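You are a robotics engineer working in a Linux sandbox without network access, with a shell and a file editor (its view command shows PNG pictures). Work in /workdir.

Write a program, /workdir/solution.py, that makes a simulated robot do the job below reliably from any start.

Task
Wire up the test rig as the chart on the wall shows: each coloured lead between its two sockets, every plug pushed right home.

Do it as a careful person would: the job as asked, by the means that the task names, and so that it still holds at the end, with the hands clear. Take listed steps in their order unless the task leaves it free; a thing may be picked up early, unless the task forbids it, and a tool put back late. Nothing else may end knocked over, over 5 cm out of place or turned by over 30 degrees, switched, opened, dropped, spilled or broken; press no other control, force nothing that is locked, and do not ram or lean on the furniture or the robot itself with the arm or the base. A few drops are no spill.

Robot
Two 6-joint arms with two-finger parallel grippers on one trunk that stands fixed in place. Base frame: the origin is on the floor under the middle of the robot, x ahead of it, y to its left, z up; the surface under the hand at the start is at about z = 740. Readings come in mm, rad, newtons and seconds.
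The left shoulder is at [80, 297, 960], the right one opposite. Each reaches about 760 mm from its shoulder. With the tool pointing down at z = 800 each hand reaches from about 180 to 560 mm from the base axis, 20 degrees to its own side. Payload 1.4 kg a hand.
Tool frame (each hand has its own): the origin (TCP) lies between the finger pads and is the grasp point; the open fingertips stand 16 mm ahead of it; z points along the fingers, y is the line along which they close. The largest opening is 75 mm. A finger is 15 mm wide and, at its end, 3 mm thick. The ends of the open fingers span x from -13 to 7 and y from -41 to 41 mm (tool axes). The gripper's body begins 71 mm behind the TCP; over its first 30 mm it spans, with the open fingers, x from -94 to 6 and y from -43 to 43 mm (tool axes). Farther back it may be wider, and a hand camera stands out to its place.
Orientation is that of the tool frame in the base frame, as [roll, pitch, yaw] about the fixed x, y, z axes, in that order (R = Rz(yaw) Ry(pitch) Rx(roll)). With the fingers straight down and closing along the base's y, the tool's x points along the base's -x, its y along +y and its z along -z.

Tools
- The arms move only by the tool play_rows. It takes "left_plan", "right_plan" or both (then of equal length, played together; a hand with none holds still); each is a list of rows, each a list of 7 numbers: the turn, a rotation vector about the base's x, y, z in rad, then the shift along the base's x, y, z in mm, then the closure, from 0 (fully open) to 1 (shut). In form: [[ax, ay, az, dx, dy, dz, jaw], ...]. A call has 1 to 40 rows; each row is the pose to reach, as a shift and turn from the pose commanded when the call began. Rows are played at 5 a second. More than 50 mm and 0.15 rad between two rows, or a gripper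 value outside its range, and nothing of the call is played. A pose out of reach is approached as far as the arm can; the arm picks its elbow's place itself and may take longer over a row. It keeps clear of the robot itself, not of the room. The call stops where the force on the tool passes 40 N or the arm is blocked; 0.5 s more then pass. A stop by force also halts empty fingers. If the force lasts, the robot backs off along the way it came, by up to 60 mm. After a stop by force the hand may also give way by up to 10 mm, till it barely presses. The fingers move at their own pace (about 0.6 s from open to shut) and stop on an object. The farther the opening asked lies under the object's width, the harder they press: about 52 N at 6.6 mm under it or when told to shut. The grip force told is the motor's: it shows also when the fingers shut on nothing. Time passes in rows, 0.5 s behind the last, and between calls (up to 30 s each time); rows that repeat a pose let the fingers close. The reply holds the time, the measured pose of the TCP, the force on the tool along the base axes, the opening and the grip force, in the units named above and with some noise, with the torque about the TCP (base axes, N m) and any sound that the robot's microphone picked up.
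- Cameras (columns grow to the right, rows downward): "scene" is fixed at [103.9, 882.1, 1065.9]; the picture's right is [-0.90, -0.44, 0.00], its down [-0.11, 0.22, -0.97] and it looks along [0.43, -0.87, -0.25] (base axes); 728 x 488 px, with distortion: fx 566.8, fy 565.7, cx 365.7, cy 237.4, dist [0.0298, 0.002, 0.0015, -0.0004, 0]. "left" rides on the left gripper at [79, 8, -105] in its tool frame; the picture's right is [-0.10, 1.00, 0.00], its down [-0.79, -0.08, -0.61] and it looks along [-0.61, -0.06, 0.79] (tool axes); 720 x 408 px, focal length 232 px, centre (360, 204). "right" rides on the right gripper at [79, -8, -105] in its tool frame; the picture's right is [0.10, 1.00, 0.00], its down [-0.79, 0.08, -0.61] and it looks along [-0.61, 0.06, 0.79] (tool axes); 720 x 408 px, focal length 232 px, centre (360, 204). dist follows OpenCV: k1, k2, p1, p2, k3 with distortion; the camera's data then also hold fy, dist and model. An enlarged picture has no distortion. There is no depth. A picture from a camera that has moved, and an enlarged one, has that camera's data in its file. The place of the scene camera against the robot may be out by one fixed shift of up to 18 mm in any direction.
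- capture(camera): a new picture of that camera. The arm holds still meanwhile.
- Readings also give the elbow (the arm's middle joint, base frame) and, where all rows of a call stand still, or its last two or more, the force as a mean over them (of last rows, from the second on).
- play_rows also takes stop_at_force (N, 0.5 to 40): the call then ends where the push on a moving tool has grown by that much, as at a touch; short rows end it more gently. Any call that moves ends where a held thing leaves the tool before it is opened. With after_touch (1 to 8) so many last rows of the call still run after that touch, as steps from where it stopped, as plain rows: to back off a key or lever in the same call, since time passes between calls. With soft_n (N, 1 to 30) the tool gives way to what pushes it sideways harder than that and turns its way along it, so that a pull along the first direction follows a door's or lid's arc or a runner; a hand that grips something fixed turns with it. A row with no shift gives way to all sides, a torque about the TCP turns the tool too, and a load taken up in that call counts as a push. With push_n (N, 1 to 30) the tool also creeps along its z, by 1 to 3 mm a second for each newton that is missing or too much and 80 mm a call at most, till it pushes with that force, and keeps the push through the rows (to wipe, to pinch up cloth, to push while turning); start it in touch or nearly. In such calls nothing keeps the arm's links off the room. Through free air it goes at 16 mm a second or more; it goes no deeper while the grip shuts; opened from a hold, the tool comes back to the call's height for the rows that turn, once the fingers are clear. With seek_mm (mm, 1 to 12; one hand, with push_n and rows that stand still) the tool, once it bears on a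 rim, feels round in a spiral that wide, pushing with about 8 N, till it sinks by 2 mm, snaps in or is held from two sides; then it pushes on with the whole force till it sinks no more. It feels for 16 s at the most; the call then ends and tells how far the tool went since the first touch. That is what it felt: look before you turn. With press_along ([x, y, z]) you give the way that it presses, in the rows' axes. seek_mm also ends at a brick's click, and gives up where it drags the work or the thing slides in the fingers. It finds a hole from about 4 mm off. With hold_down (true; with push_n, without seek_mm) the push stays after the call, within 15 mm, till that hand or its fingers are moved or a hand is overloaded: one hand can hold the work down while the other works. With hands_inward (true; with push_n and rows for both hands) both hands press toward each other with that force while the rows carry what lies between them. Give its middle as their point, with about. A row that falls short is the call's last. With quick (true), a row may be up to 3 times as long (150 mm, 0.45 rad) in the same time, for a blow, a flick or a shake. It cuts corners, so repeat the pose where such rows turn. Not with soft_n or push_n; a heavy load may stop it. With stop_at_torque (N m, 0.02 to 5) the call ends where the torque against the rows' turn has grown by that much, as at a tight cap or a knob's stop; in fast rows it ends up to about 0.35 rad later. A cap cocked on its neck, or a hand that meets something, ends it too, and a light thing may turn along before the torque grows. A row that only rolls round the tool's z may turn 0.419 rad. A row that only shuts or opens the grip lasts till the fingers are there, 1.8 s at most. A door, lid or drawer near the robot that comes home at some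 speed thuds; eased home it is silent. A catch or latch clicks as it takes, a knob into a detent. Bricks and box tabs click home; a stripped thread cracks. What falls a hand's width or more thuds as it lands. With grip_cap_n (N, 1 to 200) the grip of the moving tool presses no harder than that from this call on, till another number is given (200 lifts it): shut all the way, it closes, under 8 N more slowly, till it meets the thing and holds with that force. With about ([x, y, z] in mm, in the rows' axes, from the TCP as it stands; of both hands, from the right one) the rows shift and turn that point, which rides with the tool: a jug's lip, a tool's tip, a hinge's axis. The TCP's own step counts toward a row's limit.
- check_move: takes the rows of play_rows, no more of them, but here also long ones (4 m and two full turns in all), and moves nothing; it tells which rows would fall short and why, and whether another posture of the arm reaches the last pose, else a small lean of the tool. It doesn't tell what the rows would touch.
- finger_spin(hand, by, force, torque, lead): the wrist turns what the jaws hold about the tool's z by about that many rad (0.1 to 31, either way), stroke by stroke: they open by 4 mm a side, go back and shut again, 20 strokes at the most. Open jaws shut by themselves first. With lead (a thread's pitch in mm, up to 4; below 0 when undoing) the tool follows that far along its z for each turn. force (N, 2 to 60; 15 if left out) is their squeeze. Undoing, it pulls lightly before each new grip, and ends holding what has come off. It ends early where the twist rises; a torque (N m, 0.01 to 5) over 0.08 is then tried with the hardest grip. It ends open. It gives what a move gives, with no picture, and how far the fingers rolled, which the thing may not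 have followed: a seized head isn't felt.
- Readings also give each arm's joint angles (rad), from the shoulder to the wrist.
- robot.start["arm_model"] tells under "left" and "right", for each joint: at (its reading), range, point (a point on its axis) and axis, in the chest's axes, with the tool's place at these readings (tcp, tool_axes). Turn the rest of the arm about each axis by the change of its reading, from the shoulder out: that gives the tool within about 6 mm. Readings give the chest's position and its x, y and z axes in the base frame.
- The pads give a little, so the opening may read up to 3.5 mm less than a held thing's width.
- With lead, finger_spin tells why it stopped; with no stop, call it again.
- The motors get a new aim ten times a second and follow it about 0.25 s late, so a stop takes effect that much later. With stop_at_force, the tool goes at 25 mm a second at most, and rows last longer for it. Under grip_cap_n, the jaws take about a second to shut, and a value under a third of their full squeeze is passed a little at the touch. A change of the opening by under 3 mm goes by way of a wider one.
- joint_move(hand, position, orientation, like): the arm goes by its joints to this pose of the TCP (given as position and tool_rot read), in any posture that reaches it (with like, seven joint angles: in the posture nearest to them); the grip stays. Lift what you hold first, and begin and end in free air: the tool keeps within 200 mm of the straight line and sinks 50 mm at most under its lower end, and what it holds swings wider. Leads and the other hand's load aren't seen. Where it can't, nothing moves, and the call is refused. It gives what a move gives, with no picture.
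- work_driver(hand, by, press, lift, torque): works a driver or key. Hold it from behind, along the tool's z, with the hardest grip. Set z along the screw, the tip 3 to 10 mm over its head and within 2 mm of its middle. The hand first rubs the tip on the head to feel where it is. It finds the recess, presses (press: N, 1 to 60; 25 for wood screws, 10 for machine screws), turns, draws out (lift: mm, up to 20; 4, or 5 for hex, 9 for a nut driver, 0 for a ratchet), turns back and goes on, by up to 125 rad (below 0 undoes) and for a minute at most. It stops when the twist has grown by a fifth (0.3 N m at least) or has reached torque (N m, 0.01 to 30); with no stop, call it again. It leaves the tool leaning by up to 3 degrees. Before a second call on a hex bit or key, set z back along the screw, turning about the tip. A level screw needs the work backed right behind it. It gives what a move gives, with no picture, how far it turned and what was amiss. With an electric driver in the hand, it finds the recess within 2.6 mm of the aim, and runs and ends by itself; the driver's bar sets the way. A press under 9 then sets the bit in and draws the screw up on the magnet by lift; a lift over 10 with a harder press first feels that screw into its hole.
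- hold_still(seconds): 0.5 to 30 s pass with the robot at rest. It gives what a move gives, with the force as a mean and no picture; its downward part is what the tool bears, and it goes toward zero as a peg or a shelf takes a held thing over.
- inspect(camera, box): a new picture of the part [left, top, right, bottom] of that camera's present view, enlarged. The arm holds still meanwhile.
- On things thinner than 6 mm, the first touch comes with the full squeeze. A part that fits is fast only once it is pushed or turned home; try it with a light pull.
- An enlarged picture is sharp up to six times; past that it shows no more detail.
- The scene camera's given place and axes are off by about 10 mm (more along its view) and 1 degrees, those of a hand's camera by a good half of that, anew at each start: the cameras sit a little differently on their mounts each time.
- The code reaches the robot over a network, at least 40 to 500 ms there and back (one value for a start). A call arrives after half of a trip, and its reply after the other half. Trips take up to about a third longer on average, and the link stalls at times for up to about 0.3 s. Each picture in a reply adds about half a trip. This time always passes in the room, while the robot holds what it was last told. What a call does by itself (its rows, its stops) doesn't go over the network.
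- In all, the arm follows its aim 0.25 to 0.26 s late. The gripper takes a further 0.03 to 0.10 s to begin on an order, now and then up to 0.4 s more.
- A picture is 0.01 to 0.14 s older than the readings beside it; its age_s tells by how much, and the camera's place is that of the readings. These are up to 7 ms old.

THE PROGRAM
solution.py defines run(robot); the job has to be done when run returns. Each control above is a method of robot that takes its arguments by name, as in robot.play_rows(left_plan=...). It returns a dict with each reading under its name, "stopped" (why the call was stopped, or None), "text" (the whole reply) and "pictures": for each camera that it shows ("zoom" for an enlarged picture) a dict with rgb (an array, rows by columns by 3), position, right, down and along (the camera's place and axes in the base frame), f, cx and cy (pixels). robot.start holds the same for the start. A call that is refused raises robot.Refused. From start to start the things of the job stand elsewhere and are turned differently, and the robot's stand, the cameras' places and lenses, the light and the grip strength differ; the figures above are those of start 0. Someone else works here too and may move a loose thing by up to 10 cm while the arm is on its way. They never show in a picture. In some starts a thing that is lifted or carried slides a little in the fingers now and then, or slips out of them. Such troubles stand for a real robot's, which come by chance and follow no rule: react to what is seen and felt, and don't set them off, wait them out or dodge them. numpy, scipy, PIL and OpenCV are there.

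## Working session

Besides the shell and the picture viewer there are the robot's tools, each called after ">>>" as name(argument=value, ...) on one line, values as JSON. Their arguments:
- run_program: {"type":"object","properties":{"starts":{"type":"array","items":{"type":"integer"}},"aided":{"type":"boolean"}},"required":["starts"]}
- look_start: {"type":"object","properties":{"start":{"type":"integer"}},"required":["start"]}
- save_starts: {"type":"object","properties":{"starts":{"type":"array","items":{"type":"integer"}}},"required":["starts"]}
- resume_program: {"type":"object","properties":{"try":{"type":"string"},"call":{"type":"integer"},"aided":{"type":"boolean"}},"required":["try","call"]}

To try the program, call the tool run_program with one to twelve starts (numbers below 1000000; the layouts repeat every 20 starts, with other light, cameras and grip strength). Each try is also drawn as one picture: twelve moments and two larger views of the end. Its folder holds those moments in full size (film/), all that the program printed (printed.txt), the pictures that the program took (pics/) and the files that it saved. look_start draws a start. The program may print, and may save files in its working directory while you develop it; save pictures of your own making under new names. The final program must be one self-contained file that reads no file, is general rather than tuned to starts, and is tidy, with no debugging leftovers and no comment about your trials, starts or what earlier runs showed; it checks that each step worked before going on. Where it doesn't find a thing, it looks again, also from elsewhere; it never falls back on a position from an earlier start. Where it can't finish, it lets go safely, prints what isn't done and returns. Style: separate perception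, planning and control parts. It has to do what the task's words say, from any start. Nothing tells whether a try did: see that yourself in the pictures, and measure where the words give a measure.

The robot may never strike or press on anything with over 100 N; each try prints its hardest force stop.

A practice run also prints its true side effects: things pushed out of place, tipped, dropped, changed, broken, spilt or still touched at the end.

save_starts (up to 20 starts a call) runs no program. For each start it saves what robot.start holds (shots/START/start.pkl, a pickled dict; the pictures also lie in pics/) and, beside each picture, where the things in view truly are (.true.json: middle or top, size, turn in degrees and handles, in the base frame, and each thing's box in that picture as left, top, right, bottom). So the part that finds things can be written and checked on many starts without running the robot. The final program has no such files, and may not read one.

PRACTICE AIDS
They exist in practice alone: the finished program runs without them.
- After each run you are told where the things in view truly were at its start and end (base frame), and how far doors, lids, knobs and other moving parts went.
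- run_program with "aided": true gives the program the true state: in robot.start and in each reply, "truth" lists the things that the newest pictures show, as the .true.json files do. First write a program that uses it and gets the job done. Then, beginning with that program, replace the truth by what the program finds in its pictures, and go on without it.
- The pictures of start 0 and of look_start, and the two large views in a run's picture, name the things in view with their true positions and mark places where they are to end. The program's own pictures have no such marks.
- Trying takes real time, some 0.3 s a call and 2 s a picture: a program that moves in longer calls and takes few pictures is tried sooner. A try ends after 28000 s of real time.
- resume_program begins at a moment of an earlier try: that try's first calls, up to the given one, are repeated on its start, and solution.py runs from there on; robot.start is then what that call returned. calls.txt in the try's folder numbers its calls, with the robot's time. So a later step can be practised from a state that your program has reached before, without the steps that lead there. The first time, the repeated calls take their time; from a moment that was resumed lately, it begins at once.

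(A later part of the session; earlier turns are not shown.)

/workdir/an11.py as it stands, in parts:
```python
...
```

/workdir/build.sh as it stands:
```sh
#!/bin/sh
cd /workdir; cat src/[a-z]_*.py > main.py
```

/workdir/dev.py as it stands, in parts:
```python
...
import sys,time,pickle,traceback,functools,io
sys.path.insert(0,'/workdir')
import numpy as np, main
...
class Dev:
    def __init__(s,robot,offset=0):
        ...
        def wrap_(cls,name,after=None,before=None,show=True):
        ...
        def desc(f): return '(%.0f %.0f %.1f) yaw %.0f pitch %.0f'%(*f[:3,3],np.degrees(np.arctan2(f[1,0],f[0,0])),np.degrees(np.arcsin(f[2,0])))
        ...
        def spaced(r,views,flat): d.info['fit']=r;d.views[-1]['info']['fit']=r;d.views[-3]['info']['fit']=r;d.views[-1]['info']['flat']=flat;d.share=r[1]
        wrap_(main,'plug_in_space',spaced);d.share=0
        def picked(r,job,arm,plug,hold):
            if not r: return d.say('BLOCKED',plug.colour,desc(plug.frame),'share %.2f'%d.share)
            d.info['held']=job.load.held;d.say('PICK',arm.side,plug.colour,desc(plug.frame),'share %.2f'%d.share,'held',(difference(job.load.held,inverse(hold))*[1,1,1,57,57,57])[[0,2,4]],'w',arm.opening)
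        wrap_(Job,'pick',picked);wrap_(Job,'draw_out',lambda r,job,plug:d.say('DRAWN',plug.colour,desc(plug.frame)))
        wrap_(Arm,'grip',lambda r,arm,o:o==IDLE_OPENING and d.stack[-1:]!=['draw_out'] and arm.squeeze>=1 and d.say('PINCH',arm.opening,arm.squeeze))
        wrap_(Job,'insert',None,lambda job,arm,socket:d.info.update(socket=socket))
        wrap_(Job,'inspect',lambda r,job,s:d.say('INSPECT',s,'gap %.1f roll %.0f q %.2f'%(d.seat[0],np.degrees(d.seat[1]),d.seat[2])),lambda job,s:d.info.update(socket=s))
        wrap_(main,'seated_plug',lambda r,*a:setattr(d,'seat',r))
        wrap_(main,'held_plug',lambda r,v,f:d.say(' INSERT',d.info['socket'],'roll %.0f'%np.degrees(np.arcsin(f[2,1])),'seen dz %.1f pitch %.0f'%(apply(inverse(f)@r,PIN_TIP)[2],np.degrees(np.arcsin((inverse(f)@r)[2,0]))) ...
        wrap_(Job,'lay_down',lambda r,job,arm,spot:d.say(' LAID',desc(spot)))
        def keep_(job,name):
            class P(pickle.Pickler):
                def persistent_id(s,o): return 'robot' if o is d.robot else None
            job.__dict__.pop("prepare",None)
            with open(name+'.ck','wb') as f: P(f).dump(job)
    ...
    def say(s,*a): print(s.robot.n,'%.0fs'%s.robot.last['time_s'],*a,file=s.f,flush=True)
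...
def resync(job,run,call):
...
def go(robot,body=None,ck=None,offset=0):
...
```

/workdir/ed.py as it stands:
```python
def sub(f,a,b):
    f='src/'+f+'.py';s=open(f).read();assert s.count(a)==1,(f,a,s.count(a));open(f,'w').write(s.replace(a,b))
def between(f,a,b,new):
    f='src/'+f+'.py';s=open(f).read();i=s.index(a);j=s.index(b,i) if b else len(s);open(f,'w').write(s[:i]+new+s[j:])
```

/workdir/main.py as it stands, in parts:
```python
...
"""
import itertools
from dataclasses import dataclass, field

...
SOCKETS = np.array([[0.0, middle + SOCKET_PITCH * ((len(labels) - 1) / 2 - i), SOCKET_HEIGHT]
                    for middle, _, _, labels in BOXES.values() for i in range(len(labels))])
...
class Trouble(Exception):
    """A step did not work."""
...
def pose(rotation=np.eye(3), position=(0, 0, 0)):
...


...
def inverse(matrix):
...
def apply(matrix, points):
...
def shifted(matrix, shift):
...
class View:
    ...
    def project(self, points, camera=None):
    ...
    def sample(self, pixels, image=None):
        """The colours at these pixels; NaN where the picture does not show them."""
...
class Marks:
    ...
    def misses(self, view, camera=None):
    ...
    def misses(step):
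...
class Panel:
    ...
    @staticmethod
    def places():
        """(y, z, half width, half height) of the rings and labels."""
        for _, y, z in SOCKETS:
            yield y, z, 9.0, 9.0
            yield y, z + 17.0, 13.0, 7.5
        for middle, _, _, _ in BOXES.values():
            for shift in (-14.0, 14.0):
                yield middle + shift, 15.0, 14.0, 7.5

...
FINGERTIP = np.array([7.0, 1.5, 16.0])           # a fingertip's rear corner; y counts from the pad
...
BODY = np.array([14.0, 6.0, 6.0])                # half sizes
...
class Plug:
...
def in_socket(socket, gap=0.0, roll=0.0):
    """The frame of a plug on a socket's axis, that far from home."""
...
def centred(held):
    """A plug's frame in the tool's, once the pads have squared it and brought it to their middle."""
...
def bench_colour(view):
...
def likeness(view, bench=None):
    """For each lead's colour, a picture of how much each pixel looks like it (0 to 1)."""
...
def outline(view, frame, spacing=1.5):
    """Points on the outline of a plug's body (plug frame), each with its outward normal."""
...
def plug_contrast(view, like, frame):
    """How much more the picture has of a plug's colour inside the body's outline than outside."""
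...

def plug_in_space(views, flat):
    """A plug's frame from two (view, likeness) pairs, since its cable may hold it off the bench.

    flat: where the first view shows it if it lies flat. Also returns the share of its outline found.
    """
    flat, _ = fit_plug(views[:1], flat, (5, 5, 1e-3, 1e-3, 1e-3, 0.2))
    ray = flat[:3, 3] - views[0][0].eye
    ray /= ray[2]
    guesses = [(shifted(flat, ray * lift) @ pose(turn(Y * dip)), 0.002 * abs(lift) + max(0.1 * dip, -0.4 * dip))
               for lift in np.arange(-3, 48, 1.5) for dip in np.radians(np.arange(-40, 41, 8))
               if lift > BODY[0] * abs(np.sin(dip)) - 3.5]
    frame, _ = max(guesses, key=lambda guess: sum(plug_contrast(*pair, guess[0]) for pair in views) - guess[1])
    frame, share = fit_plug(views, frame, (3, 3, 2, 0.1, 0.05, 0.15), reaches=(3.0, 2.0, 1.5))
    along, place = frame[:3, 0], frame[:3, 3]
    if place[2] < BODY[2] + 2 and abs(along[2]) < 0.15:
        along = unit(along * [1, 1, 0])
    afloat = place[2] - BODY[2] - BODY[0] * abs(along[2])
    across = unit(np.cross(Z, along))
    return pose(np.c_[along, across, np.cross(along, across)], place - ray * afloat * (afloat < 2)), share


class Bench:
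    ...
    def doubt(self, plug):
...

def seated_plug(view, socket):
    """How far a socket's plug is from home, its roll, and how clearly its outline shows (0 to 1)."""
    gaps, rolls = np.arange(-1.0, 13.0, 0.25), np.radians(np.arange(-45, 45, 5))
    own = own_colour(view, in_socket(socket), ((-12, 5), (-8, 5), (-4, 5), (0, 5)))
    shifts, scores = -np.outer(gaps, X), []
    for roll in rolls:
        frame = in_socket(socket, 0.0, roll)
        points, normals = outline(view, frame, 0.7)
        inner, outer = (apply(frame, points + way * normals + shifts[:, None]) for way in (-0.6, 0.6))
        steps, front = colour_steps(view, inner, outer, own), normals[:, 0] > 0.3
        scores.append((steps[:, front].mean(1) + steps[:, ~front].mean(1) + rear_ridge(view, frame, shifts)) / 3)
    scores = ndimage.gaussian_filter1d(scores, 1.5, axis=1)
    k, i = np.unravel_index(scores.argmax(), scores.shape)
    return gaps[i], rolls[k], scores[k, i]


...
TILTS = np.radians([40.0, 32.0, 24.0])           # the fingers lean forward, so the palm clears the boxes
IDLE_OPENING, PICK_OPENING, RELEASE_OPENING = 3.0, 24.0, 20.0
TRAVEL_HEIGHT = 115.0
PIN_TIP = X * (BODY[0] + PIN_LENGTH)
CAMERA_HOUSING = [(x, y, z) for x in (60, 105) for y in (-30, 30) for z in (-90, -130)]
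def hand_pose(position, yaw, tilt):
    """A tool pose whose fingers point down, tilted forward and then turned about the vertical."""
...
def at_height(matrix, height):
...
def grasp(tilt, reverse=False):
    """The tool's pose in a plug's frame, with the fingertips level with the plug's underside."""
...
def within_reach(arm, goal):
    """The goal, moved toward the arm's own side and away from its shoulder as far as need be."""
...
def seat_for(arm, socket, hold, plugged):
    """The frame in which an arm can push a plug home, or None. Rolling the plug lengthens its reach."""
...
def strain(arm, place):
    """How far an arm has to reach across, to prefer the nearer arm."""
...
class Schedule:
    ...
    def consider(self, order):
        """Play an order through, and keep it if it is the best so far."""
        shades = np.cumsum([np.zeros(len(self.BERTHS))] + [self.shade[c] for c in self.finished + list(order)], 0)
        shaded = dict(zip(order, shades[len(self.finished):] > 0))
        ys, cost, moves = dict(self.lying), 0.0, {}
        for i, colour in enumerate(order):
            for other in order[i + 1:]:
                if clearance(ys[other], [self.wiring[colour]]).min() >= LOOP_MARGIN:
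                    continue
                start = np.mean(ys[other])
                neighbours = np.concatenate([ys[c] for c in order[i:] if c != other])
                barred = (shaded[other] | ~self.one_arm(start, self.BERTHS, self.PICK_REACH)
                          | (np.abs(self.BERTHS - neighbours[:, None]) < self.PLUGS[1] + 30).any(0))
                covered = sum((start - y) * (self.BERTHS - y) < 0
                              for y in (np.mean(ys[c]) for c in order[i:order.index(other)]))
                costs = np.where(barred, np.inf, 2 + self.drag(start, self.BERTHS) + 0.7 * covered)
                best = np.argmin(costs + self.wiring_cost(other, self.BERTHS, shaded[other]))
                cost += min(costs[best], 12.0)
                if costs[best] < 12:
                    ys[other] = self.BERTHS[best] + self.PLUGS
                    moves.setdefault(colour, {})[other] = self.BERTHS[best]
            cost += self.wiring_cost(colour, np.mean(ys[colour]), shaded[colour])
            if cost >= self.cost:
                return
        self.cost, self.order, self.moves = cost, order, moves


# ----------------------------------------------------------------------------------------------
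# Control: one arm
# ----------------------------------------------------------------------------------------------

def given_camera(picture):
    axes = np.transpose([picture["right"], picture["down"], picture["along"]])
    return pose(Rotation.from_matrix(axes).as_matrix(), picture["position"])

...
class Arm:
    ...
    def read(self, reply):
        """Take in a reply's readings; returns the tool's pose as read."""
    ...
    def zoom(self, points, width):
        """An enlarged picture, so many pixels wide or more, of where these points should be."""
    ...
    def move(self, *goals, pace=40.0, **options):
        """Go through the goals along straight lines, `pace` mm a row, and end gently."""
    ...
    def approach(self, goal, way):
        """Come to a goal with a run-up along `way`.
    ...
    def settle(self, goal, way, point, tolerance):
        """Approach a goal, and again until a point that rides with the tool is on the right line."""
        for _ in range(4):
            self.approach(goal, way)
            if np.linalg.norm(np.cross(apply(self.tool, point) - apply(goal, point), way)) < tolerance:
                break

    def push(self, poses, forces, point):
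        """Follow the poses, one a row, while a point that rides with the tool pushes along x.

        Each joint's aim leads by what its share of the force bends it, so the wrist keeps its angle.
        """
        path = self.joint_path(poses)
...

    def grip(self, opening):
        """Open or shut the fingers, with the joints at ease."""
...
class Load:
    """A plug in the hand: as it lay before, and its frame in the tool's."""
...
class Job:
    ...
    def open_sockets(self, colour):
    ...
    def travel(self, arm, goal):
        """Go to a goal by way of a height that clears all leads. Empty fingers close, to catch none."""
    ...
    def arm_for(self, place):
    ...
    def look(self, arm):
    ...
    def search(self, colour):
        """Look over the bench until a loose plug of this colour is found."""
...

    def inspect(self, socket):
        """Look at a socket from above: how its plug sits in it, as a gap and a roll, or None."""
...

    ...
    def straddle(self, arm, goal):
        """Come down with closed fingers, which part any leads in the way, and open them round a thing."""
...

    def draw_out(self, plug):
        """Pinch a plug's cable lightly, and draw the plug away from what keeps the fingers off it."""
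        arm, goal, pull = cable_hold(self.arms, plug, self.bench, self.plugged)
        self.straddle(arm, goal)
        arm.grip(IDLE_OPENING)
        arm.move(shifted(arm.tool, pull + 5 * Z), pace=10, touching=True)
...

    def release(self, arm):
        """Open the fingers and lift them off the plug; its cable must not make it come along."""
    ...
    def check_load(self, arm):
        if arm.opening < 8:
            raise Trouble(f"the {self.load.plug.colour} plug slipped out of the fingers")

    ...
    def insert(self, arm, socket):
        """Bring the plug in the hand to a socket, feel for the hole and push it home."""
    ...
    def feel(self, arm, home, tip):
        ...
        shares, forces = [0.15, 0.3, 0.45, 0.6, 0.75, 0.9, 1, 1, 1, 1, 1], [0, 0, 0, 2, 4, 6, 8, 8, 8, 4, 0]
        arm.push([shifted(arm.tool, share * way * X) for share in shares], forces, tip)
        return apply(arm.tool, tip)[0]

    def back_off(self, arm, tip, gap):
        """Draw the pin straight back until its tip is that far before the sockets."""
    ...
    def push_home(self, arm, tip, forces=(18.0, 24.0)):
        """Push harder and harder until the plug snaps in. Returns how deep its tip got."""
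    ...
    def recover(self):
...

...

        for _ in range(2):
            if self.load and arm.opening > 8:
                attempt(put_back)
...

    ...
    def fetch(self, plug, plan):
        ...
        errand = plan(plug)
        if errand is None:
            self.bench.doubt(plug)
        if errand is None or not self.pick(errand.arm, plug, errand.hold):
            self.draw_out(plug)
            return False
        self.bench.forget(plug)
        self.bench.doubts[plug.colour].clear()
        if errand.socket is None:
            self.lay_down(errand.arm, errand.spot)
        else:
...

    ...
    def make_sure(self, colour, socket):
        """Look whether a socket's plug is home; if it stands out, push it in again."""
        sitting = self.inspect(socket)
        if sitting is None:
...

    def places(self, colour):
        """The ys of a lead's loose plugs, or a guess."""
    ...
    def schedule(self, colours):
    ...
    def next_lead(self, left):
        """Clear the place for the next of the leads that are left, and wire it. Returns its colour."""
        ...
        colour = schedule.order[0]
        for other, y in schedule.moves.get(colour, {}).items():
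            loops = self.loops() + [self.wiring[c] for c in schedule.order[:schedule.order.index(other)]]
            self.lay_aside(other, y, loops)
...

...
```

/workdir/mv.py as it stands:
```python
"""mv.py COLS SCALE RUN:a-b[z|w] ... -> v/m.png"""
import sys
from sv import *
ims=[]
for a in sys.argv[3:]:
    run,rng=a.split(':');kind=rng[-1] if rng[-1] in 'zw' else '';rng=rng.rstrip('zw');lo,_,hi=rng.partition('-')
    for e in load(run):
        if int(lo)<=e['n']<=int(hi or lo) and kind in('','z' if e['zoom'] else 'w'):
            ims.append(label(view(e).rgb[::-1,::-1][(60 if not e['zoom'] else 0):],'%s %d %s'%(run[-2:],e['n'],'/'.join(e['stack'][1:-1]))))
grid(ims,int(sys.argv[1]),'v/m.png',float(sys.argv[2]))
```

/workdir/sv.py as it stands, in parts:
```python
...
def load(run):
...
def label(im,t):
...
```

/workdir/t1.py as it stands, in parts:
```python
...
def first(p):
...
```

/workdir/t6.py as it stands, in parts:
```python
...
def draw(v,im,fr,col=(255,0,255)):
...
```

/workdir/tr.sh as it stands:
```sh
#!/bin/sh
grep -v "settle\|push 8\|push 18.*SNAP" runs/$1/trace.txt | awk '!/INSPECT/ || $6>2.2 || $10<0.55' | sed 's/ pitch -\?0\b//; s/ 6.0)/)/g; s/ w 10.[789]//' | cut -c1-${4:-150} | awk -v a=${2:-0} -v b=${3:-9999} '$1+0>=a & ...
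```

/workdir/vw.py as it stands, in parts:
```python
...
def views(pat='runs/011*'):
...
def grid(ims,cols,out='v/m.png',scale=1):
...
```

```bash
cd /workdir && mkdir -p bak/src3 && cp src/* bak/src3/ && cat > /tmp/e.py <<'E'
import sys; sys.path.insert(0,'/workdir')
from ed import *
sub('a_base','import itertools\nfrom dataclasses import dataclass, field','import copy\nimport itertools\nfrom dataclasses import dataclass')
between('h_arm','''        for _ in range(4):
            self.approach(goal, way)''','    def push(','''        friction, misses = copy.deepcopy(self.friction), []
        for _ in range(4):
            self.approach(goal, way)
            misses.append(np.linalg.norm(np.cross(apply(self.tool, point) - apply(goal, point), way)))
            if misses[-1] < tolerance:
                return
        if min(misses) > 3.5:
            self.friction = friction
            raise Trouble(f"something holds the {self.side} hand back")

''')
sub('d_plugs','''def plug_in_space(views, flat):''','''def plug_from_behind(view, plug):
    """A plug's frame, shifted sideways to where a picture along its length shows it."""
    like = likeness(view)[plug.colour]
    aside = max(np.arange(-12, 12.1, 0.5), key=lambda aside: (
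        plug_contrast(view, like, plug.frame @ pose(position=Y * aside)) - 0.015 * abs(aside)))
    return plug.frame @ pose(position=Y * aside)


def plug_in_space(views, flat):''')
sub('e_held','''def seated_plug(view, socket):''','''def colour_share(view, like, frame):
    """How much of a plug's top has its colour."""
    top = [[(x, y, BODY[2]) for x in np.linspace(-10, 10, 9) for y in np.linspace(-3, 3, 5)]]
    return np.nan_to_num(view.sample(view.project(apply(frame, top)), like), nan=0.5).mean()


def seated_plug(view, socket):''')
between('m_job','    def inspect(','    def draw_out(','''    def inspect(self, colour, socket):
        """Look at a socket from above: how far its plug is from home, or None if it has none."""
        arm = self.arm_for(SOCKETS[socket])
        goal = within_reach(arm, hand_pose((-45, SOCKETS[socket, 1], TRAVEL_HEIGHT), 0, np.radians(18)))
        self.travel(arm, goal)
        bench = bench_colour(self.look(arm))
        view = arm.zoom(in_socket(socket)[:3, 3], 180)
        gap, roll, clearness = seated_plug(view, socket)
        share = colour_share(view, likeness(view, bench)[colour], in_socket(socket, gap, roll))
        return gap if clearness > 0.45 and share > 0.3 else None

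    # -- handling a plug --

    def hover(self, arm, goal):
        """Come down with closed fingers, which part any leads in the way, and open them above a goal."""
        self.travel(arm, shifted(goal, 30 * Z))
        arm.settle(shifted(goal, 15 * Z), -Z, FINGERTIP * Z, 1.5)
        arm.grip(PICK_OPENING)

    def sink(self, arm, goal):
        arm.move(at_height(arm.tool, goal[2, 3] + 0.3), pace=5, touching=True)

    def pick(self, arm, plug, hold):
        """Grasp a plug. Returns the opening at which the fingers stopped; `load` tells if they have it."""
        self.hover(arm, plug.frame @ hold)
        frame = plug_from_behind(self.look(arm), plug)
        if abs(apply(inverse(frame) @ arm.tool, FINGERTIP * Z)[1]) > 2.5:
            arm.settle(shifted(frame @ hold, 15 * Z), -Z, FINGERTIP * Z, 1.5)
        self.sink(arm, frame @ hold)
        held = centred(inverse(arm.tool) @ frame)
        along, _, above = (inverse(held) - hold)[:3, 3]
        if -5 < along < 8 and above < 6:
            arm.grip(0)
        width = arm.opening
        if PLUG_WIDTHS[0] < width < PLUG_WIDTHS[1]:
            self.load = Load(plug, held)
        else:
            self.release(arm)
        return width

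''')
sub('m_job','''        self.straddle(arm, goal)
        arm.grip(IDLE_OPENING)''','''        self.hover(arm, goal)
        self.sink(arm, goal)
        arm.grip(IDLE_OPENING)''')
sub('m_job','''        if errand is None:
            self.bench.doubt(plug)
        if errand is None or not self.pick(errand.arm, plug, errand.hold):
            self.draw_out(plug)
            return False
''','''        if errand is None:
            self.bench.doubt(plug)
        elif self.pick(errand.arm, plug, errand.hold) < PLUG_WIDTHS[0]:
            self.bench.doubt(plug)
            raise Trouble(f"the fingers missed the {plug.colour} plug")
        if not self.load:
            self.draw_out(plug)
            return False
''')
between('m_job','        sitting = self.inspect(socket)','    def places(','''        gap = self.inspect(colour, socket)
        if gap is None:
            self.plugged.discard(socket)
        if gap is None or gap < self.HOME_GAP:
            return True
        hold = grasp(TILTS[0])
        for arm in sorted(self.arms, key=lambda arm: strain(arm, SOCKETS[socket])):
            seat = seat_for(arm, socket, hold, self.plugged)
            if seat is not None:
                if self.pick(arm, Plug(colour, shifted(seat, -gap * X)), hold) < PLUG_WIDTHS[0]:
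                    self.plugged.discard(socket)
                elif self.load:
                    self.push_home(arm, apply(self.load.held, PIN_TIP), (18.0, 24.0, 28.0))
                    self.release(arm)
                break
        return socket not in self.plugged

''')
sub('g_plan','TRAVEL_HEIGHT = 115.0\n','PLUG_WIDTHS = 9.0, 12.8                          # what the opening may read with a plug in the grip\nTRAVEL_HEIGHT = 115.0\n')
sub('m_job','if arm.opening < 8:','if arm.opening < PLUG_WIDTHS[0]:')
sub('m_job','if self.load and arm.opening > 8:','if self.load and arm.opening > PLUG_WIDTHS[0]:')
sub('m_job','''        arm.push([shifted(arm.tool, share * way * X) for share in shares], forces, tip)
        return''','''        arm.push([shifted(arm.tool, share * way * X) for share in shares], forces, tip)
        if np.linalg.norm((apply(arm.tool, tip) - apply(home, tip))[1:]) > 8:
            raise Trouble(f"the {self.load.plug.colour} plug swerves off its way")
        return''')
sub('m_job','''        for other, y in schedule.moves.get(colour, {}).items():
''','''        for other, y in schedule.first_moves():
''')
sub('g_plan','''        self.cost, self.order, self.moves = cost, order, moves
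''','''        self.cost, self.order, self.moves = cost, order, moves

    def first_moves(self):
        """The leads to lay aside before the first is wired, and their ys. The foremost on its way goes first."""
        def behind(move):
            start = np.mean(self.lying[move[0]])
            return start * np.sign(start - move[1])

        return sorted(self.moves.get(self.order[0], {}).items(), key=behind)
''')
E
python3 /tmp/e.py && ./build.sh && python3 - <<'E'
s=open('/workdir/dev.py').read()
s=s.replace("if not r: return d.say('BLOCKED',plug.colour,desc(plug.frame),'share %.2f'%d.share)","if not job.load: return d.say('BLOCKED',plug.colour,desc(plug.frame),'share %.2f'%d.share,'w',r,d.aside)")
s=s.replace("[[0,2,4]],'w',arm.opening)","[[0,2,4]],'w',arm.opening,d.aside)")
s=s.replace("lambda r,job,s:d.say('INSPECT',s,'gap %.1f roll %.0f q %.2f'%(d.seat[0],np.degrees(d.seat[1]),d.seat[2])),lambda job,s:d.info.update(socket=s))","lambda r,job,c,s:d.say('INSPECT',s,'gap %.1f roll %.0f q %.2f c %.2f'%(d.seat[0],np.degrees(d.seat[1]),d.seat[2],d.cs)),lambda job,c,s:d.info.update(socket=s))\n        wrap_(main,'colour_share',lambda r,*a:setattr(d,'cs',r))\n        def behind(r,v,plug): d.views[-1]['info'].update(plug=plug.frame,behind=r);d.aside='aside %.1f hand %.1f'%((inverse(plug.frame)@r)[1,3],apply(inverse(r)@d.views[-1]['arm'].tool,FINGERTIP*Z)[1])\n        wrap_(main,'plug_from_behind',behind)")
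open('/workdir/dev.py','w').write(s)
E
python3 -c "import dev"; grep -n "field\b\|field(" main.py | head; ls runs/018_start48/*.ck; ./tr.sh 018_start48 | grep -n -B3 -A3 "BLOCKED" | cut -c1-140
```

```text
7:from dataclasses import dataclass, field
runs/018_start48/ck124.ck
runs/018_start48/ck181.ck
runs/018_start48/ck30.ck
runs/018_start48/ck349.ck
runs/018_start48/ck443.ck
runs/018_start48/ck496.ck
runs/018_start48/ck546.ck
runs/018_start48/ck597.ck
27-283 571s  INSERT 13 roll -9 seen dz -1.8 pitch 2
28-286 581s  push 18 [ 5.6  4.  -1.1] -> [ 5.9  3.5 -1.7] 
29-287 584s  push 24 [ 5.9  3.5 -1.7] -> [ 6.3  2.4 -2.9] 
30:314 642s BLOCKED white (-85 -22) yaw 62 share 0.96
31-325 667s DRAWN white (-85 -22) yaw 62
32-338 697s PICK right white (-126 -12) yaw 83 share 0.99 held [0.6 2.6 0.1]
33-342 705s  INSERT 15 roll 0 seen dz 0.4Traceback (most recent call last):
  File "/tmp/e.py", line 16, in <module>
    sub('d_plugs','''def plug_in_space(views, flat):''','''def plug_from_behind(view, plug):
    ~~~^^^^^^^^^^^^^^^^^^^^^^^^^^^^^^^^^^^^^^^^^^^^^^^^^^^^^^^^^^^^^^^^^^^^^^^^^^^^^^^^^^^^^
        """A plug's frame, shifted sideways to where a picture along its length shows it."""
        ^^^^^^^^^^^^^^^^^^^^^^^^^^^^^^^^^^^^^^^^^^^^^^^^^^^^^^^^^^^^^^^^^^^^^^^^^^^^^^^^^^^^
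    ...<5 lines>...
    
    
    def plug_in_space(views, flat):''')
    ^^^^^^^^^^^^^^^^^^^^^^^^^^^^^^^^^^^
  File "/workdir/ed.py", line 2, in sub
    f='src/'+f+'.py';s=open(f).read();assert s.count(a)==1,(f,a,s.count(a));open(f,'w').write(s.replace(a,b))
                                             ^^^^^^^^^^^^^
AssertionError: ('src/d_plugs.py', 'def plug_in_space(views, flat):', 0)
```

```bash
cd /workdir && cp bak/src3/* src/ && sed -i "s/sub('d_plugs','''def plug_in_space/sub('e_held','''def plug_in_space/" /tmp/e.py && python3 /tmp/e.py && ./build.sh && python3 - <<'E'
s=open('/workdir/dev.py').read()
s=s.replace("if not r: return d.say('BLOCKED',plug.colour,desc(plug.frame),'share %.2f'%d.share)","if not job.load: return d.say('BLOCKED',plug.colour,desc(plug.frame),'share %.2f'%d.share,'w',r,d.aside)")
s=s.replace("[[0,2,4]],'w',arm.opening)","[[0,2,4]],'w',arm.opening,d.aside)")
s=s.replace("lambda r,job,s:d.say('INSPECT',s,'gap %.1f roll %.0f q %.2f'%(d.seat[0],np.degrees(d.seat[1]),d.seat[2])),lambda job,s:d.info.update(socket=s))","lambda r,job,c,s:d.say('INSPECT',s,'gap %.1f roll %.0f q %.2f c %.2f'%(d.seat[0],np.degrees(d.seat[1]),d.seat[2],d.cs)),lambda job,c,s:d.info.update(socket=s))\n        wrap_(main,'colour_share',lambda r,*a:setattr(d,'cs',r))\n        def behind(r,v,plug): d.views[-1]['info'].update(plug=plug.frame,behind=r);d.aside='aside %.1f hand %.1f'%((inverse(plug.frame)@r)[1,3],apply(inverse(r)@d.views[-1]['arm'].tool,FINGERTIP*Z)[1])\n        wrap_(main,'plug_from_behind',behind)")
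open('/workdir/dev.py','w').write(s)
E
python3 -c "import dev"; grep -n "field\b\|field(" main.py | head; grep -c "d.aside" dev.py; cat solution.py
```

```text
3
import sys; sys.path.insert(0,'/workdir')
import dev
def run(robot): dev.go(robot)
```

```bash
cd /workdir && cat > solution.py <<'E'
import sys; sys.path.insert(0,'/workdir')
import dev
def body(job,d):
    dev.resync(job,'/workdir/runs/018_start48',181)
    job.next_lead([c for c in dev.COLOURS if job.open_sockets(c)])
    print(job.make_sure('white',13),job.make_sure('white',15))
def run(robot): dev.go(robot,body,'/workdir/runs/018_start48/ck181.ck',181)
E
```

```text
(no output)
```

>>> resume_program(try="018_start48", call=181)

```text
start 48: the program ran to its end; ended at 837 s after 238 calls; force stops 0; side effects: none; picture: runs/019_start48/film.png
truly, at the start (base frame, mm): green test lead middle [330.0, 414.0, 742.0]; green test plug middle [438.0, 387.0, 746.0], turned -115.0 degrees; green test plug middle [421.0, 349.0, 746.0], turned -115.0 degrees; red test lead middle [377.0, 311.0, 742.0]; red test plug middle [488.0, 302.0, 746.0], turned -105.0 degrees; red test plug middle [477.0, 262.0, 746.0], turned -105.0 degrees; white test lead middle [356.0, 202.0, 742.0]; white test plug middle [468.0, 204.0, 746.0], turned -100.0 degrees; white test plug middle [460.0, 163.0, 746.0], turned -100.0 degrees; black test lead middle [315.0, 123.0, 742.0]; black test plug middle [427.0, 119.0, 746.0], turned -103.0 degrees; black test plug middle [417.0, 78.0, 746.0], turned -103.0 degrees; orange test lead middle [365.0, 5.0, 742.0]; orange test plug middle [474.0, 31.0, 746.0], turned -87.0 degrees; orange test plug middle [476.0, -11.0, 746.0], turned -87.0 degrees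; yellow test lead middle [379.0, -64.0, 742.0]
truly, at the end (base frame, mm): green test lead middle [344.0, 424.0, 742.0]; green test plug middle [446.0, 478.0, 746.0], turned -69.0 degrees; green test plug middle [450.0, 441.0, 746.0], turned -66.0 degrees; red test lead middle [434.0, 331.0, 763.0]; red test plug middle [536.0, 410.0, 782.0], turned -90.0 degrees; red test plug middle [536.0, 252.0, 782.0], turned -90.0 degrees; white test lead middle [429.0, -150.0, 763.0]; white test plug middle [536.0, -102.0, 782.0], turned -90.0 degrees; white test plug middle [536.0, -196.0, 782.0], turned -90.0 degrees; black test lead middle [436.0, 331.0, 765.0]; black test plug middle [535.0, 284.0, 782.0], turned -90.0 degrees; black test plug middle [536.0, 378.0, 782.0], turned -90.0 degrees; orange test lead middle [366.0, 5.0, 742.0]; orange test plug middle [475.0, 31.0, 746.0], turned -87.0 degrees; orange test plug middle [476.0, -11.0, 746.0], turned -87.0 degrees; yellow test lead middle [335.0, 46.0, 744.0]
True True
```

```bash
cd /workdir && ./tr.sh 019_start48; cat > t15.py <<'E'
from sv import *
from t6 import draw
ims=[]
for run in sys.argv[2:]:
  for e in load(run):
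    if 'behind' in e['info'] and e['stack'][-2:]==['pick','look']:
        a=(inverse(e['info']['plug'])@e['info']['behind'])[1,3]
        if abs(a)<float(sys.argv[1]): continue
        v=view(e);k=v.project(e['info']['plug'][:3,3]);S=3
        im=cv2.resize(v.rgb,None,fx=S,fy=S,interpolation=cv2.INTER_CUBIC)
        for fr,c in ((e['info']['plug'],(255,0,255)),(e['info']['behind'],(0,255,0))):
            for p in v.project(apply(fr,outline(v,fr)[0])): cv2.circle(im,tuple(((p+.5)*S).astype(int)),1,c,-1)
        ims.append(label(cv2.getRectSubPix(np.clip(im,0,255),(260,260),(float(k[0]*S),float(k[1]*S)))[::-1,::-1],'%s %d %s %.1f'%(run[-2:],e['n'],e['info']['colour'],a)))
print(len(ims));grid(ims[:24],6 if len(ims)>8 else 4,'v/m.png',1)
E
python3 t15.py 0 019_start48
```

```text
183 376s PLAN 11.3 {'yellow': -105, 'blue': -435}white {'orange': -240}yellow orange green blue {'gre': [290, 252], 'whi': [18, -22], 'ora': [-156, -1
196 399s PICK right blue (-66 -409) yaw -9 share 0.91 held [-0.2  0.7 -0. ] aside -1.0 hand 1.8
202 410s  LAID (-100 -456) yaw 0
216 432s PICK right blue (-58 -372) yaw 5 share 0.93 held [-1.  -0.1 -0.5] aside 0.5 hand -1.8
222 442s  LAID (-100 -414) yaw 0
240 478s PICK left yellow (-59 -255) yaw -11 share 0.92 held [-0.4  2.4 -0.3] aside 0.0 hand 4.0
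246 490s  LAID (-100 -84) yaw 25
262 522s PICK right yellow (-65 -292) yaw -32 share 1.00 held [ 1.6 -1.9 -0.2] aside 0.5 hand -0.8
268 534s  LAID (-100 -126) yaw 25
283 562s PICK left white (-83 -26) yaw -9 share 0.58 held [-3.8  1.6 -1.1] aside 0.0 hand 2.2
287 569s  INSERT 13 roll -10 seen dz -3.2 pitch 2
292 585s  push 18 [7.  0.1 5. ] -> [ 7.4 -0.1  1.7] 
293 589s  push 24 [ 7.4 -0.1  1.7] -> [ 8.5  0.9 -2.4] 
301 604s INSPECT 13 gap 3.2 roll 40 q 0.52 c 0.17
320 644s BLOCKED white (-83 -21) yaw 66 share 0.95 w 23.5 aside 0.5 hand -1.7
331 665s DRAWN white (-83 -21) yaw 66
346 696s PICK right white (-26 -279) yaw -37 share 0.96 held [ 3.8 -1.5  0.1] aside -0.5 hand -0.9
350 703s  INSERT 15 roll -0 seen dz -1.1 pitch -1
362 731s EXAMINE none white (-62 -254) yaw -38 ['(-124 -92) yaw 75 pitch 0']
377 756s BLOCKED white (-125 -98 7.5) yaw 77 pitch -6 share 0.90 w 23.5 aside 1.0 hand -0.3
387 774s DRAWN white (-125 -98 7.5) yaw 77 pitch -6
399 797s PICK right white (-166 -103) yaw 92 share 0.89 held [-2.3  1.6 -0.1] aside 0.5 hand -2.5
403 806s  INSERT 13 roll 1 seen dz -0.3
419 836s END real 828
0Traceback (most recent call last):
  File "/workdir/t15.py", line 14, in <module>
    print(len(ims));grid(ims[:24],6 if len(ims)>8 else 4,'v/m.png',1)
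                    ~~~~^^^^^^^^^^^^^^^^^^^^^^^^^^^^^^^^^^^^^^^^^^^^^
  File "/workdir/vw.py", line 9, in grid
    h=max(i.shape[0] for i in ims);w=max(i.shape[1] for i in ims);rows=-(-len(ims)//cols)
ValueError: max() iterable argument is empty
```

View /workdir/v/m.png

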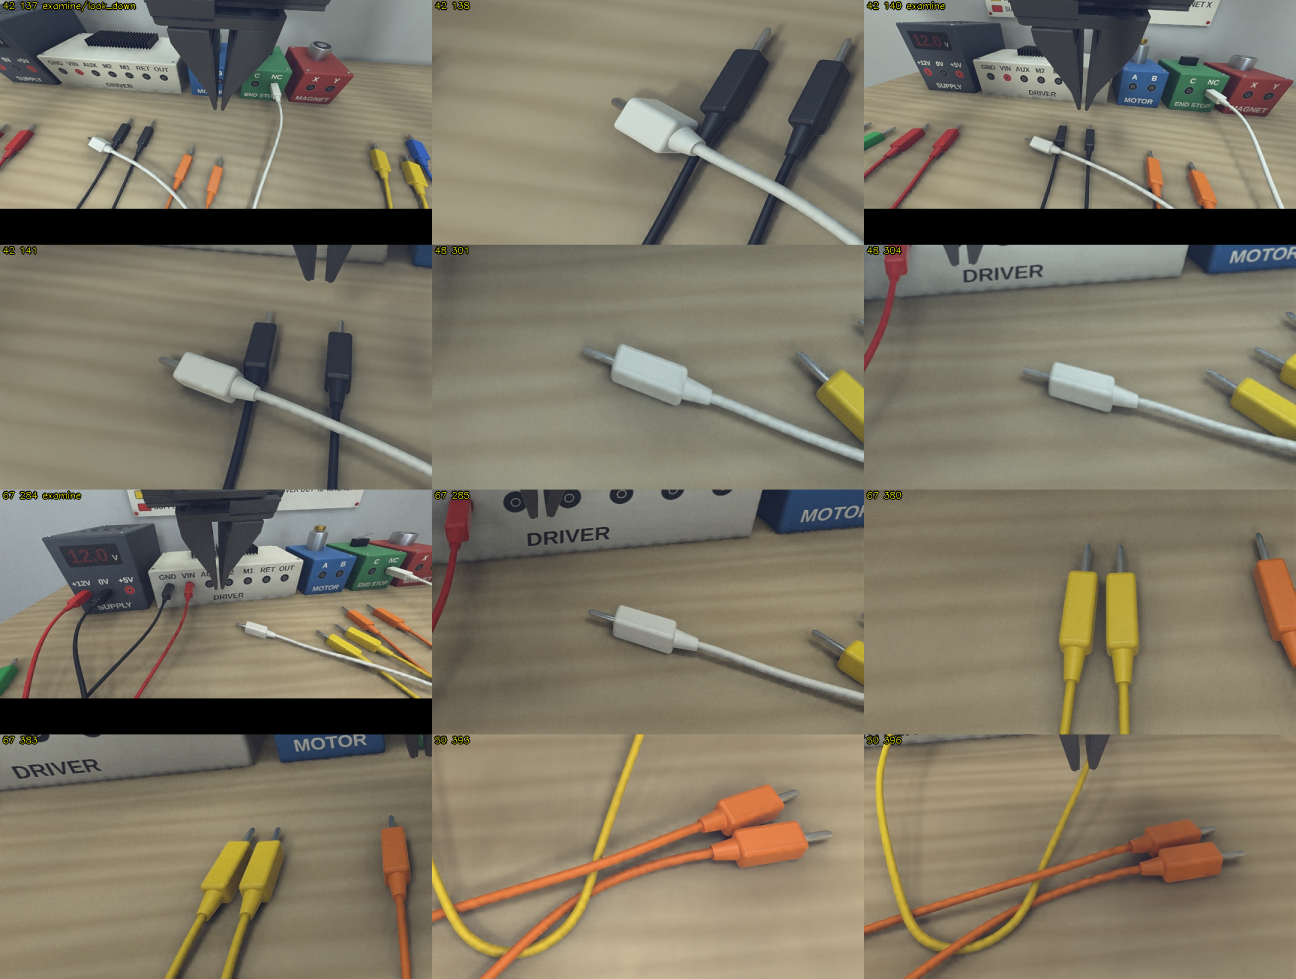

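```bash
cd /workdir && sed -i "s/==\['pick','look'\]/==('pick','look')/" t15.py && python3 t15.py 0 019_start48 && cp v/m.png v/m1.png && python3 mv.py 2 1 019_start48:315-319w 019_start48:372-376w 019_start48:286-287 019_start48:300-301; python3 an11.py 019_start48 right 312-322 370-378; python3 an11.py 019_start48 left 284-296
```

```text
9

370 11 pos [419.4  82.2 782.1] F [-0.1  0.6  1.4] w 3.5 g 0.1 jaw 3
371 3 pos [419.2  82.5 783.1] F [ 1.2 -0.9  0.7] w 23.5 g 0.1 jaw 24
373 5 pos [419.   83.9 775.1] F [-1.3 -2.1  4.5] w 23.5 g 0.0 jaw 24
374 3 pos [418.4  85.3 776.8] F [ 0.7 -1.6  0.7] w 27.4 g 0.0 jaw 28
375 4 pos [416.5  83.9 787.7] F [-0.4 -0.8 -2.2] w 27.4 g 0.1 jaw 28
376 6 pos [417.   81.7 822.2] F [-0.1 -0.6 -2.4] w 45.3 g 0.2 jaw 45
377 3 pos [416.1  81.9 821.3] F [0.2 0.2 0.2] w 3.0 g 0.0 jaw 3
378 6 pos [410.8  43.1 797. ] F [ 3.5  3.4 -1.9] w 3.0 g 0.0 jaw 3

284 16 pos [ 477.8 -108.7  802.4] F [-0.1  0.   1.5] w 10.8 g 52.7 jaw 0
285 11 pos [ 485.7 -106.3  796.3] F [-4.4  4.4  1.4] w 10.8 g 53.5 jaw 0
288 11 pos [ 498.  -103.9  803.7] F [-3.8  4.1  0.2] w 10.8 g 53.5 jaw 0
289 11 pos [ 495.3 -103.8  801.8] F [-4.   6.  -0.1] w 10.8 g 53.2 jaw 0
290 11 pos [ 496.5 -104.   803.2] F [-4.7  5.  -0.2] w 10.8 g 52.9 jaw 0
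291 11 pos [ 507.8 -103.7  807.7] F [-2.9  2.6  1.3] w 10.8 g 52.8 jaw 0
292 13 pos [ 508.6 -103.8  805.2] F [-5.6  4.4  0.8] w 10.8 g 53.0 jaw 0
293 15 pos [ 510.3 -102.7  802.2] F [-5.8  5.2  1. ] w 10.8 g 53.0 jaw 0
294 3 pos [ 512.4 -102.4  803.9] F [-4.3  4.4 -0.4] w 19.8 g 0.1 jaw 20
295 4 pos [ 512.8 -100.3  812.4] F [ 0.3 -1.2 -1.7] w 19.8 g 0.2 jaw 20
296 6 pos [510.1 -99.2 847.8] F [ 0.1 -0.1 -2.9] w 44.9 g 0.0 jaw 45
```

View /workdir/v/m1.png

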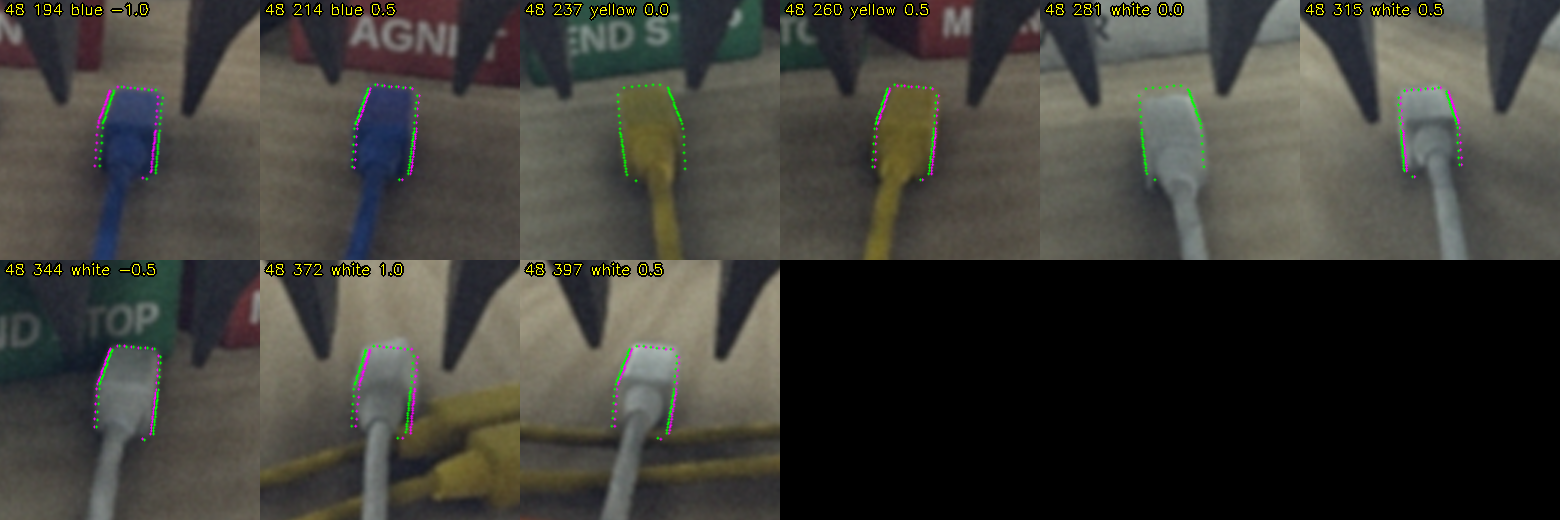

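View /workdir/v/m.png

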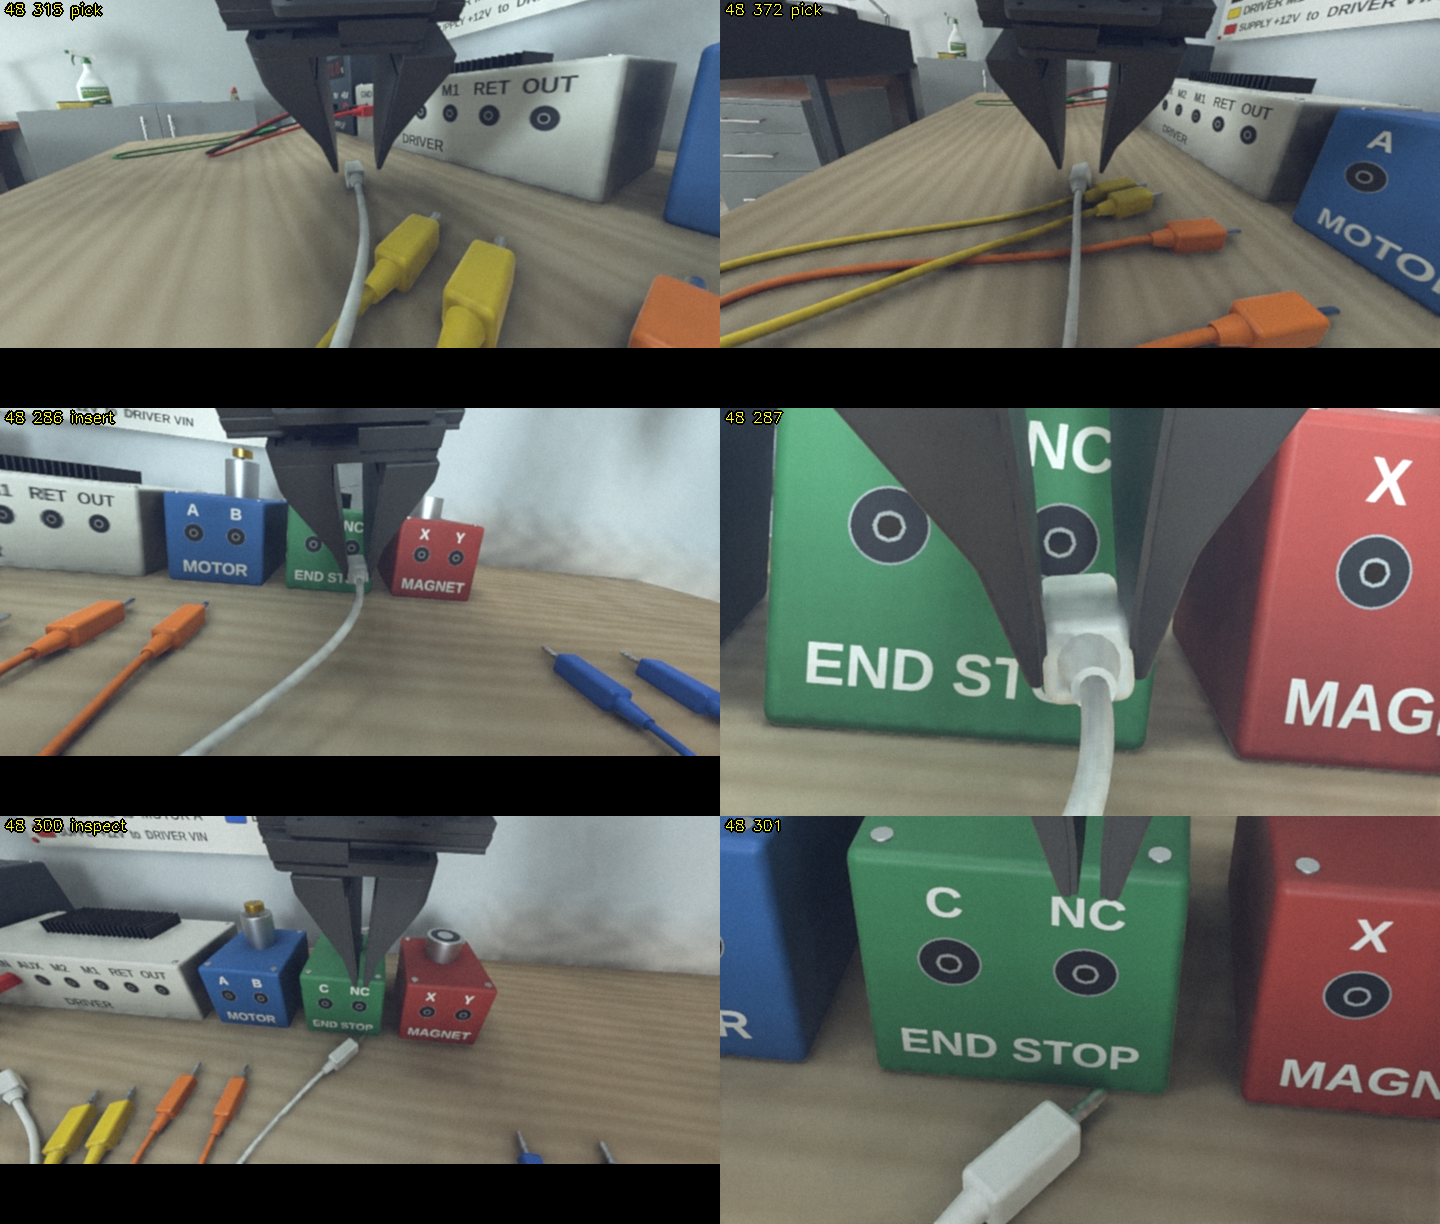

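```bash
cd /workdir && cat > t16.py <<'E'
import glob,pickle,re,sys,numpy as np
rows=[]
for run in sorted(sum((glob.glob('runs/%s_*'%a) for a in sys.argv[1:]),[])):
    L={e['n']:e for e in pickle.load(open(run+'/log.pkl','rb'))};T=open(run+'/trace.txt').read().split('\n');cur=None
    for l in T:
        w=l.split()
        if len(w)<3: continue
        if w[2]=='PICK': side=w[3];cur=None;pk=l
        if w[2]=='INSERT':
            n=int(w[0])-2;r=L[n]['r'];cur=dict(run=run[-2:],n=n,side=side,s=int(w[3]),roll=int(w[5]),y=r[side+'_position'][1]*(1 if side=='left' else -1),x=r[side+'_position'][0],el=r[side+'_joint angles'][3],feels=[],push=0,snap=0,share=re.search(r'share (\S+)',pk)[1]);rows.append(cur)
        if w[2]=='push' and cur:
            if w[3]=='8': cur['feels'].append([float(v) for v in re.findall(r'-?\d+\.\d*',l.split('->')[1])[:3]])
            else: cur['push']+=1
            cur['snap']|='SNAP' in l
for lo,hi in ((0.7,1.0),(1.0,1.15),(1.15,1.3),(1.3,1.5),(1.5,3)):
    R=[r for r in rows if lo<=r['el']<hi]
    if R: f=np.array([r['feels'][0] for r in R if r['feels']]);print(lo,hi,len(R),'feels %.2f push %.2f snap %.2f'%tuple(np.mean([[len(r['feels']),r['push'],r['snap']] for r in R],0)),'first feel mean',f.mean(0).round(1),'sd',f.std(0).round(1))
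for r in rows:
    if len(r['feels'])>1 or r['push']>1 or not r['snap']: print(r['run'],r['n'],r['side'],r['s'],'roll',r['roll'],'x %.0f y %.0f el %.2f'%(r['x'],r['y'],r['el']),r['share'],'push',r['push'],'snap',r['snap'],r['feels'][:3])
E
python3 t16.py 014 018 019
```

```text
1.0 1.15 1 feels 1.00 push 1.00 snap 1.00 first feel mean [ 9.  -0.3  0.1] sd [0. 0. 0.]
1.15 1.3 12 feels 1.25 push 1.33 snap 0.83 first feel mean [ 6.8  0.4 -0.1] sd [2.8 1.2 1.9]
1.3 1.5 25 feels 2.36 push 1.00 snap 0.96 first feel mean [ 6.7  0.1 -0.1] sd [1.7 0.6 0.7]
1.5 3 133 feels 1.14 push 1.01 snap 0.98 first feel mean [ 7.5  0.2 -0.2] sd [2.6 2.3 2.1]
45 165 left 1 roll -1 x 496 y 279 el 2.10 0.81 push 1 snap 1 [[2.5, 0.0, -4.6], [6.3, 0.1, 1.0]]
47 362 left 8 roll 0 x 498 y 117 el 1.95 1.00 push 0 snap 0 [[-5.6, 1.7, -10.7], [-3.6, -3.0, -2.6], [-1.7, 1.8, -1.6]]
47 578 left 12 roll -10 x 493 y -71 el 1.40 1.00 push 0 snap 0 [[4.0, 2.2, -2.3], [1.4, 0.7, -2.1], [1.5, 0.5, -0.6]]
63 408 right 7 roll 10 x 491 y -112 el 1.22 1.00 push 2 snap 0 [[-1.4, 0.9, -3.9], [6.3, -0.3, 1.7]]
41 135 left 3 roll 0 x 493 y 335 el 2.20 0.91 push 1 snap 1 [[1.0, 1.0, -3.0], [7.8, -0.3, -0.4]]
48 164 left 1 roll 0 x 497 y 380 el 2.14 0.97 push 1 snap 1 [[-0.8, -1.1, -1.2], [7.2, 0.3, 0.1]]
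48 281 left 13 roll -9 x 489 y -106 el 1.26 0.66 push 3 snap 1 [[5.6, 4.0, -1.1], [2.4, -0.6, 0.3], [8.8, -0.2, -1.1]]
51 451 right 10 roll 0 x 439 y 20 el 1.86 0.75 push 2 snap 0 [[28.9, 25.8, 20.5]]
51 507 right 7 roll 10 x 443 y -108 el 1.42 0.75 push 2 snap 1 [[3.9, -0.1, -0.5], [-5.5, -3.8, 1.4], [-2.2, 1.8, 4.2]]
52 232 right 8 roll 0 x 487 y -32 el 1.53 1.00 push 1 snap 1 [[0.3, 0.6, 2.3], [7.9, 0.2, -0.4]]
67 156 left 1 roll 0 x 496 y 378 el 2.13 1.00 push 2 snap 1 [[6.0, 0.0, 1.1]]
48 285 left 13 roll -10 x 486 y -106 el 1.27 0.58 push 2 snap 0 [[7.0, 0.1, 5.0]]
```

```bash
cd /workdir && cat > t17.py <<'E'
"""t17.py MAXSHARE runs: examine fits with a low share"""
from sv import *
from t6 import draw
ims=[]
for run in sys.argv[2:]:
  E=load(run)
  for i,e in enumerate(E):
    if 'flat' in e['info'] and e['zoom'] and 'examine' in e['stack']:
        fr,sh=e['info']['fit']
        if sh>float(sys.argv[1]): continue
        for v in (view(E[i-2]),view(e)):
            im=v.rgb.copy();draw(v,im,fr);k=v.project(fr[:3,3]).astype(int);ims.append(label(cv2.getRectSubPix(im,(260,260),(float(k[0]),float(k[1])))[::-1,::-1],'%s %d z%.1f p%.0f %.2f'%(run[-2:],e['n'],fr[2,3],np.degrees(np.arcsin(fr[2,0])),sh)))
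print(len(ims));grid(ims[:24],6,'v/m.png',1)
E
python3 t17.py 0.83 019_start48 018_start48 018_start67 018_start41 018_start42 018_start44 018_start50 018_start52
```

```text
14
```

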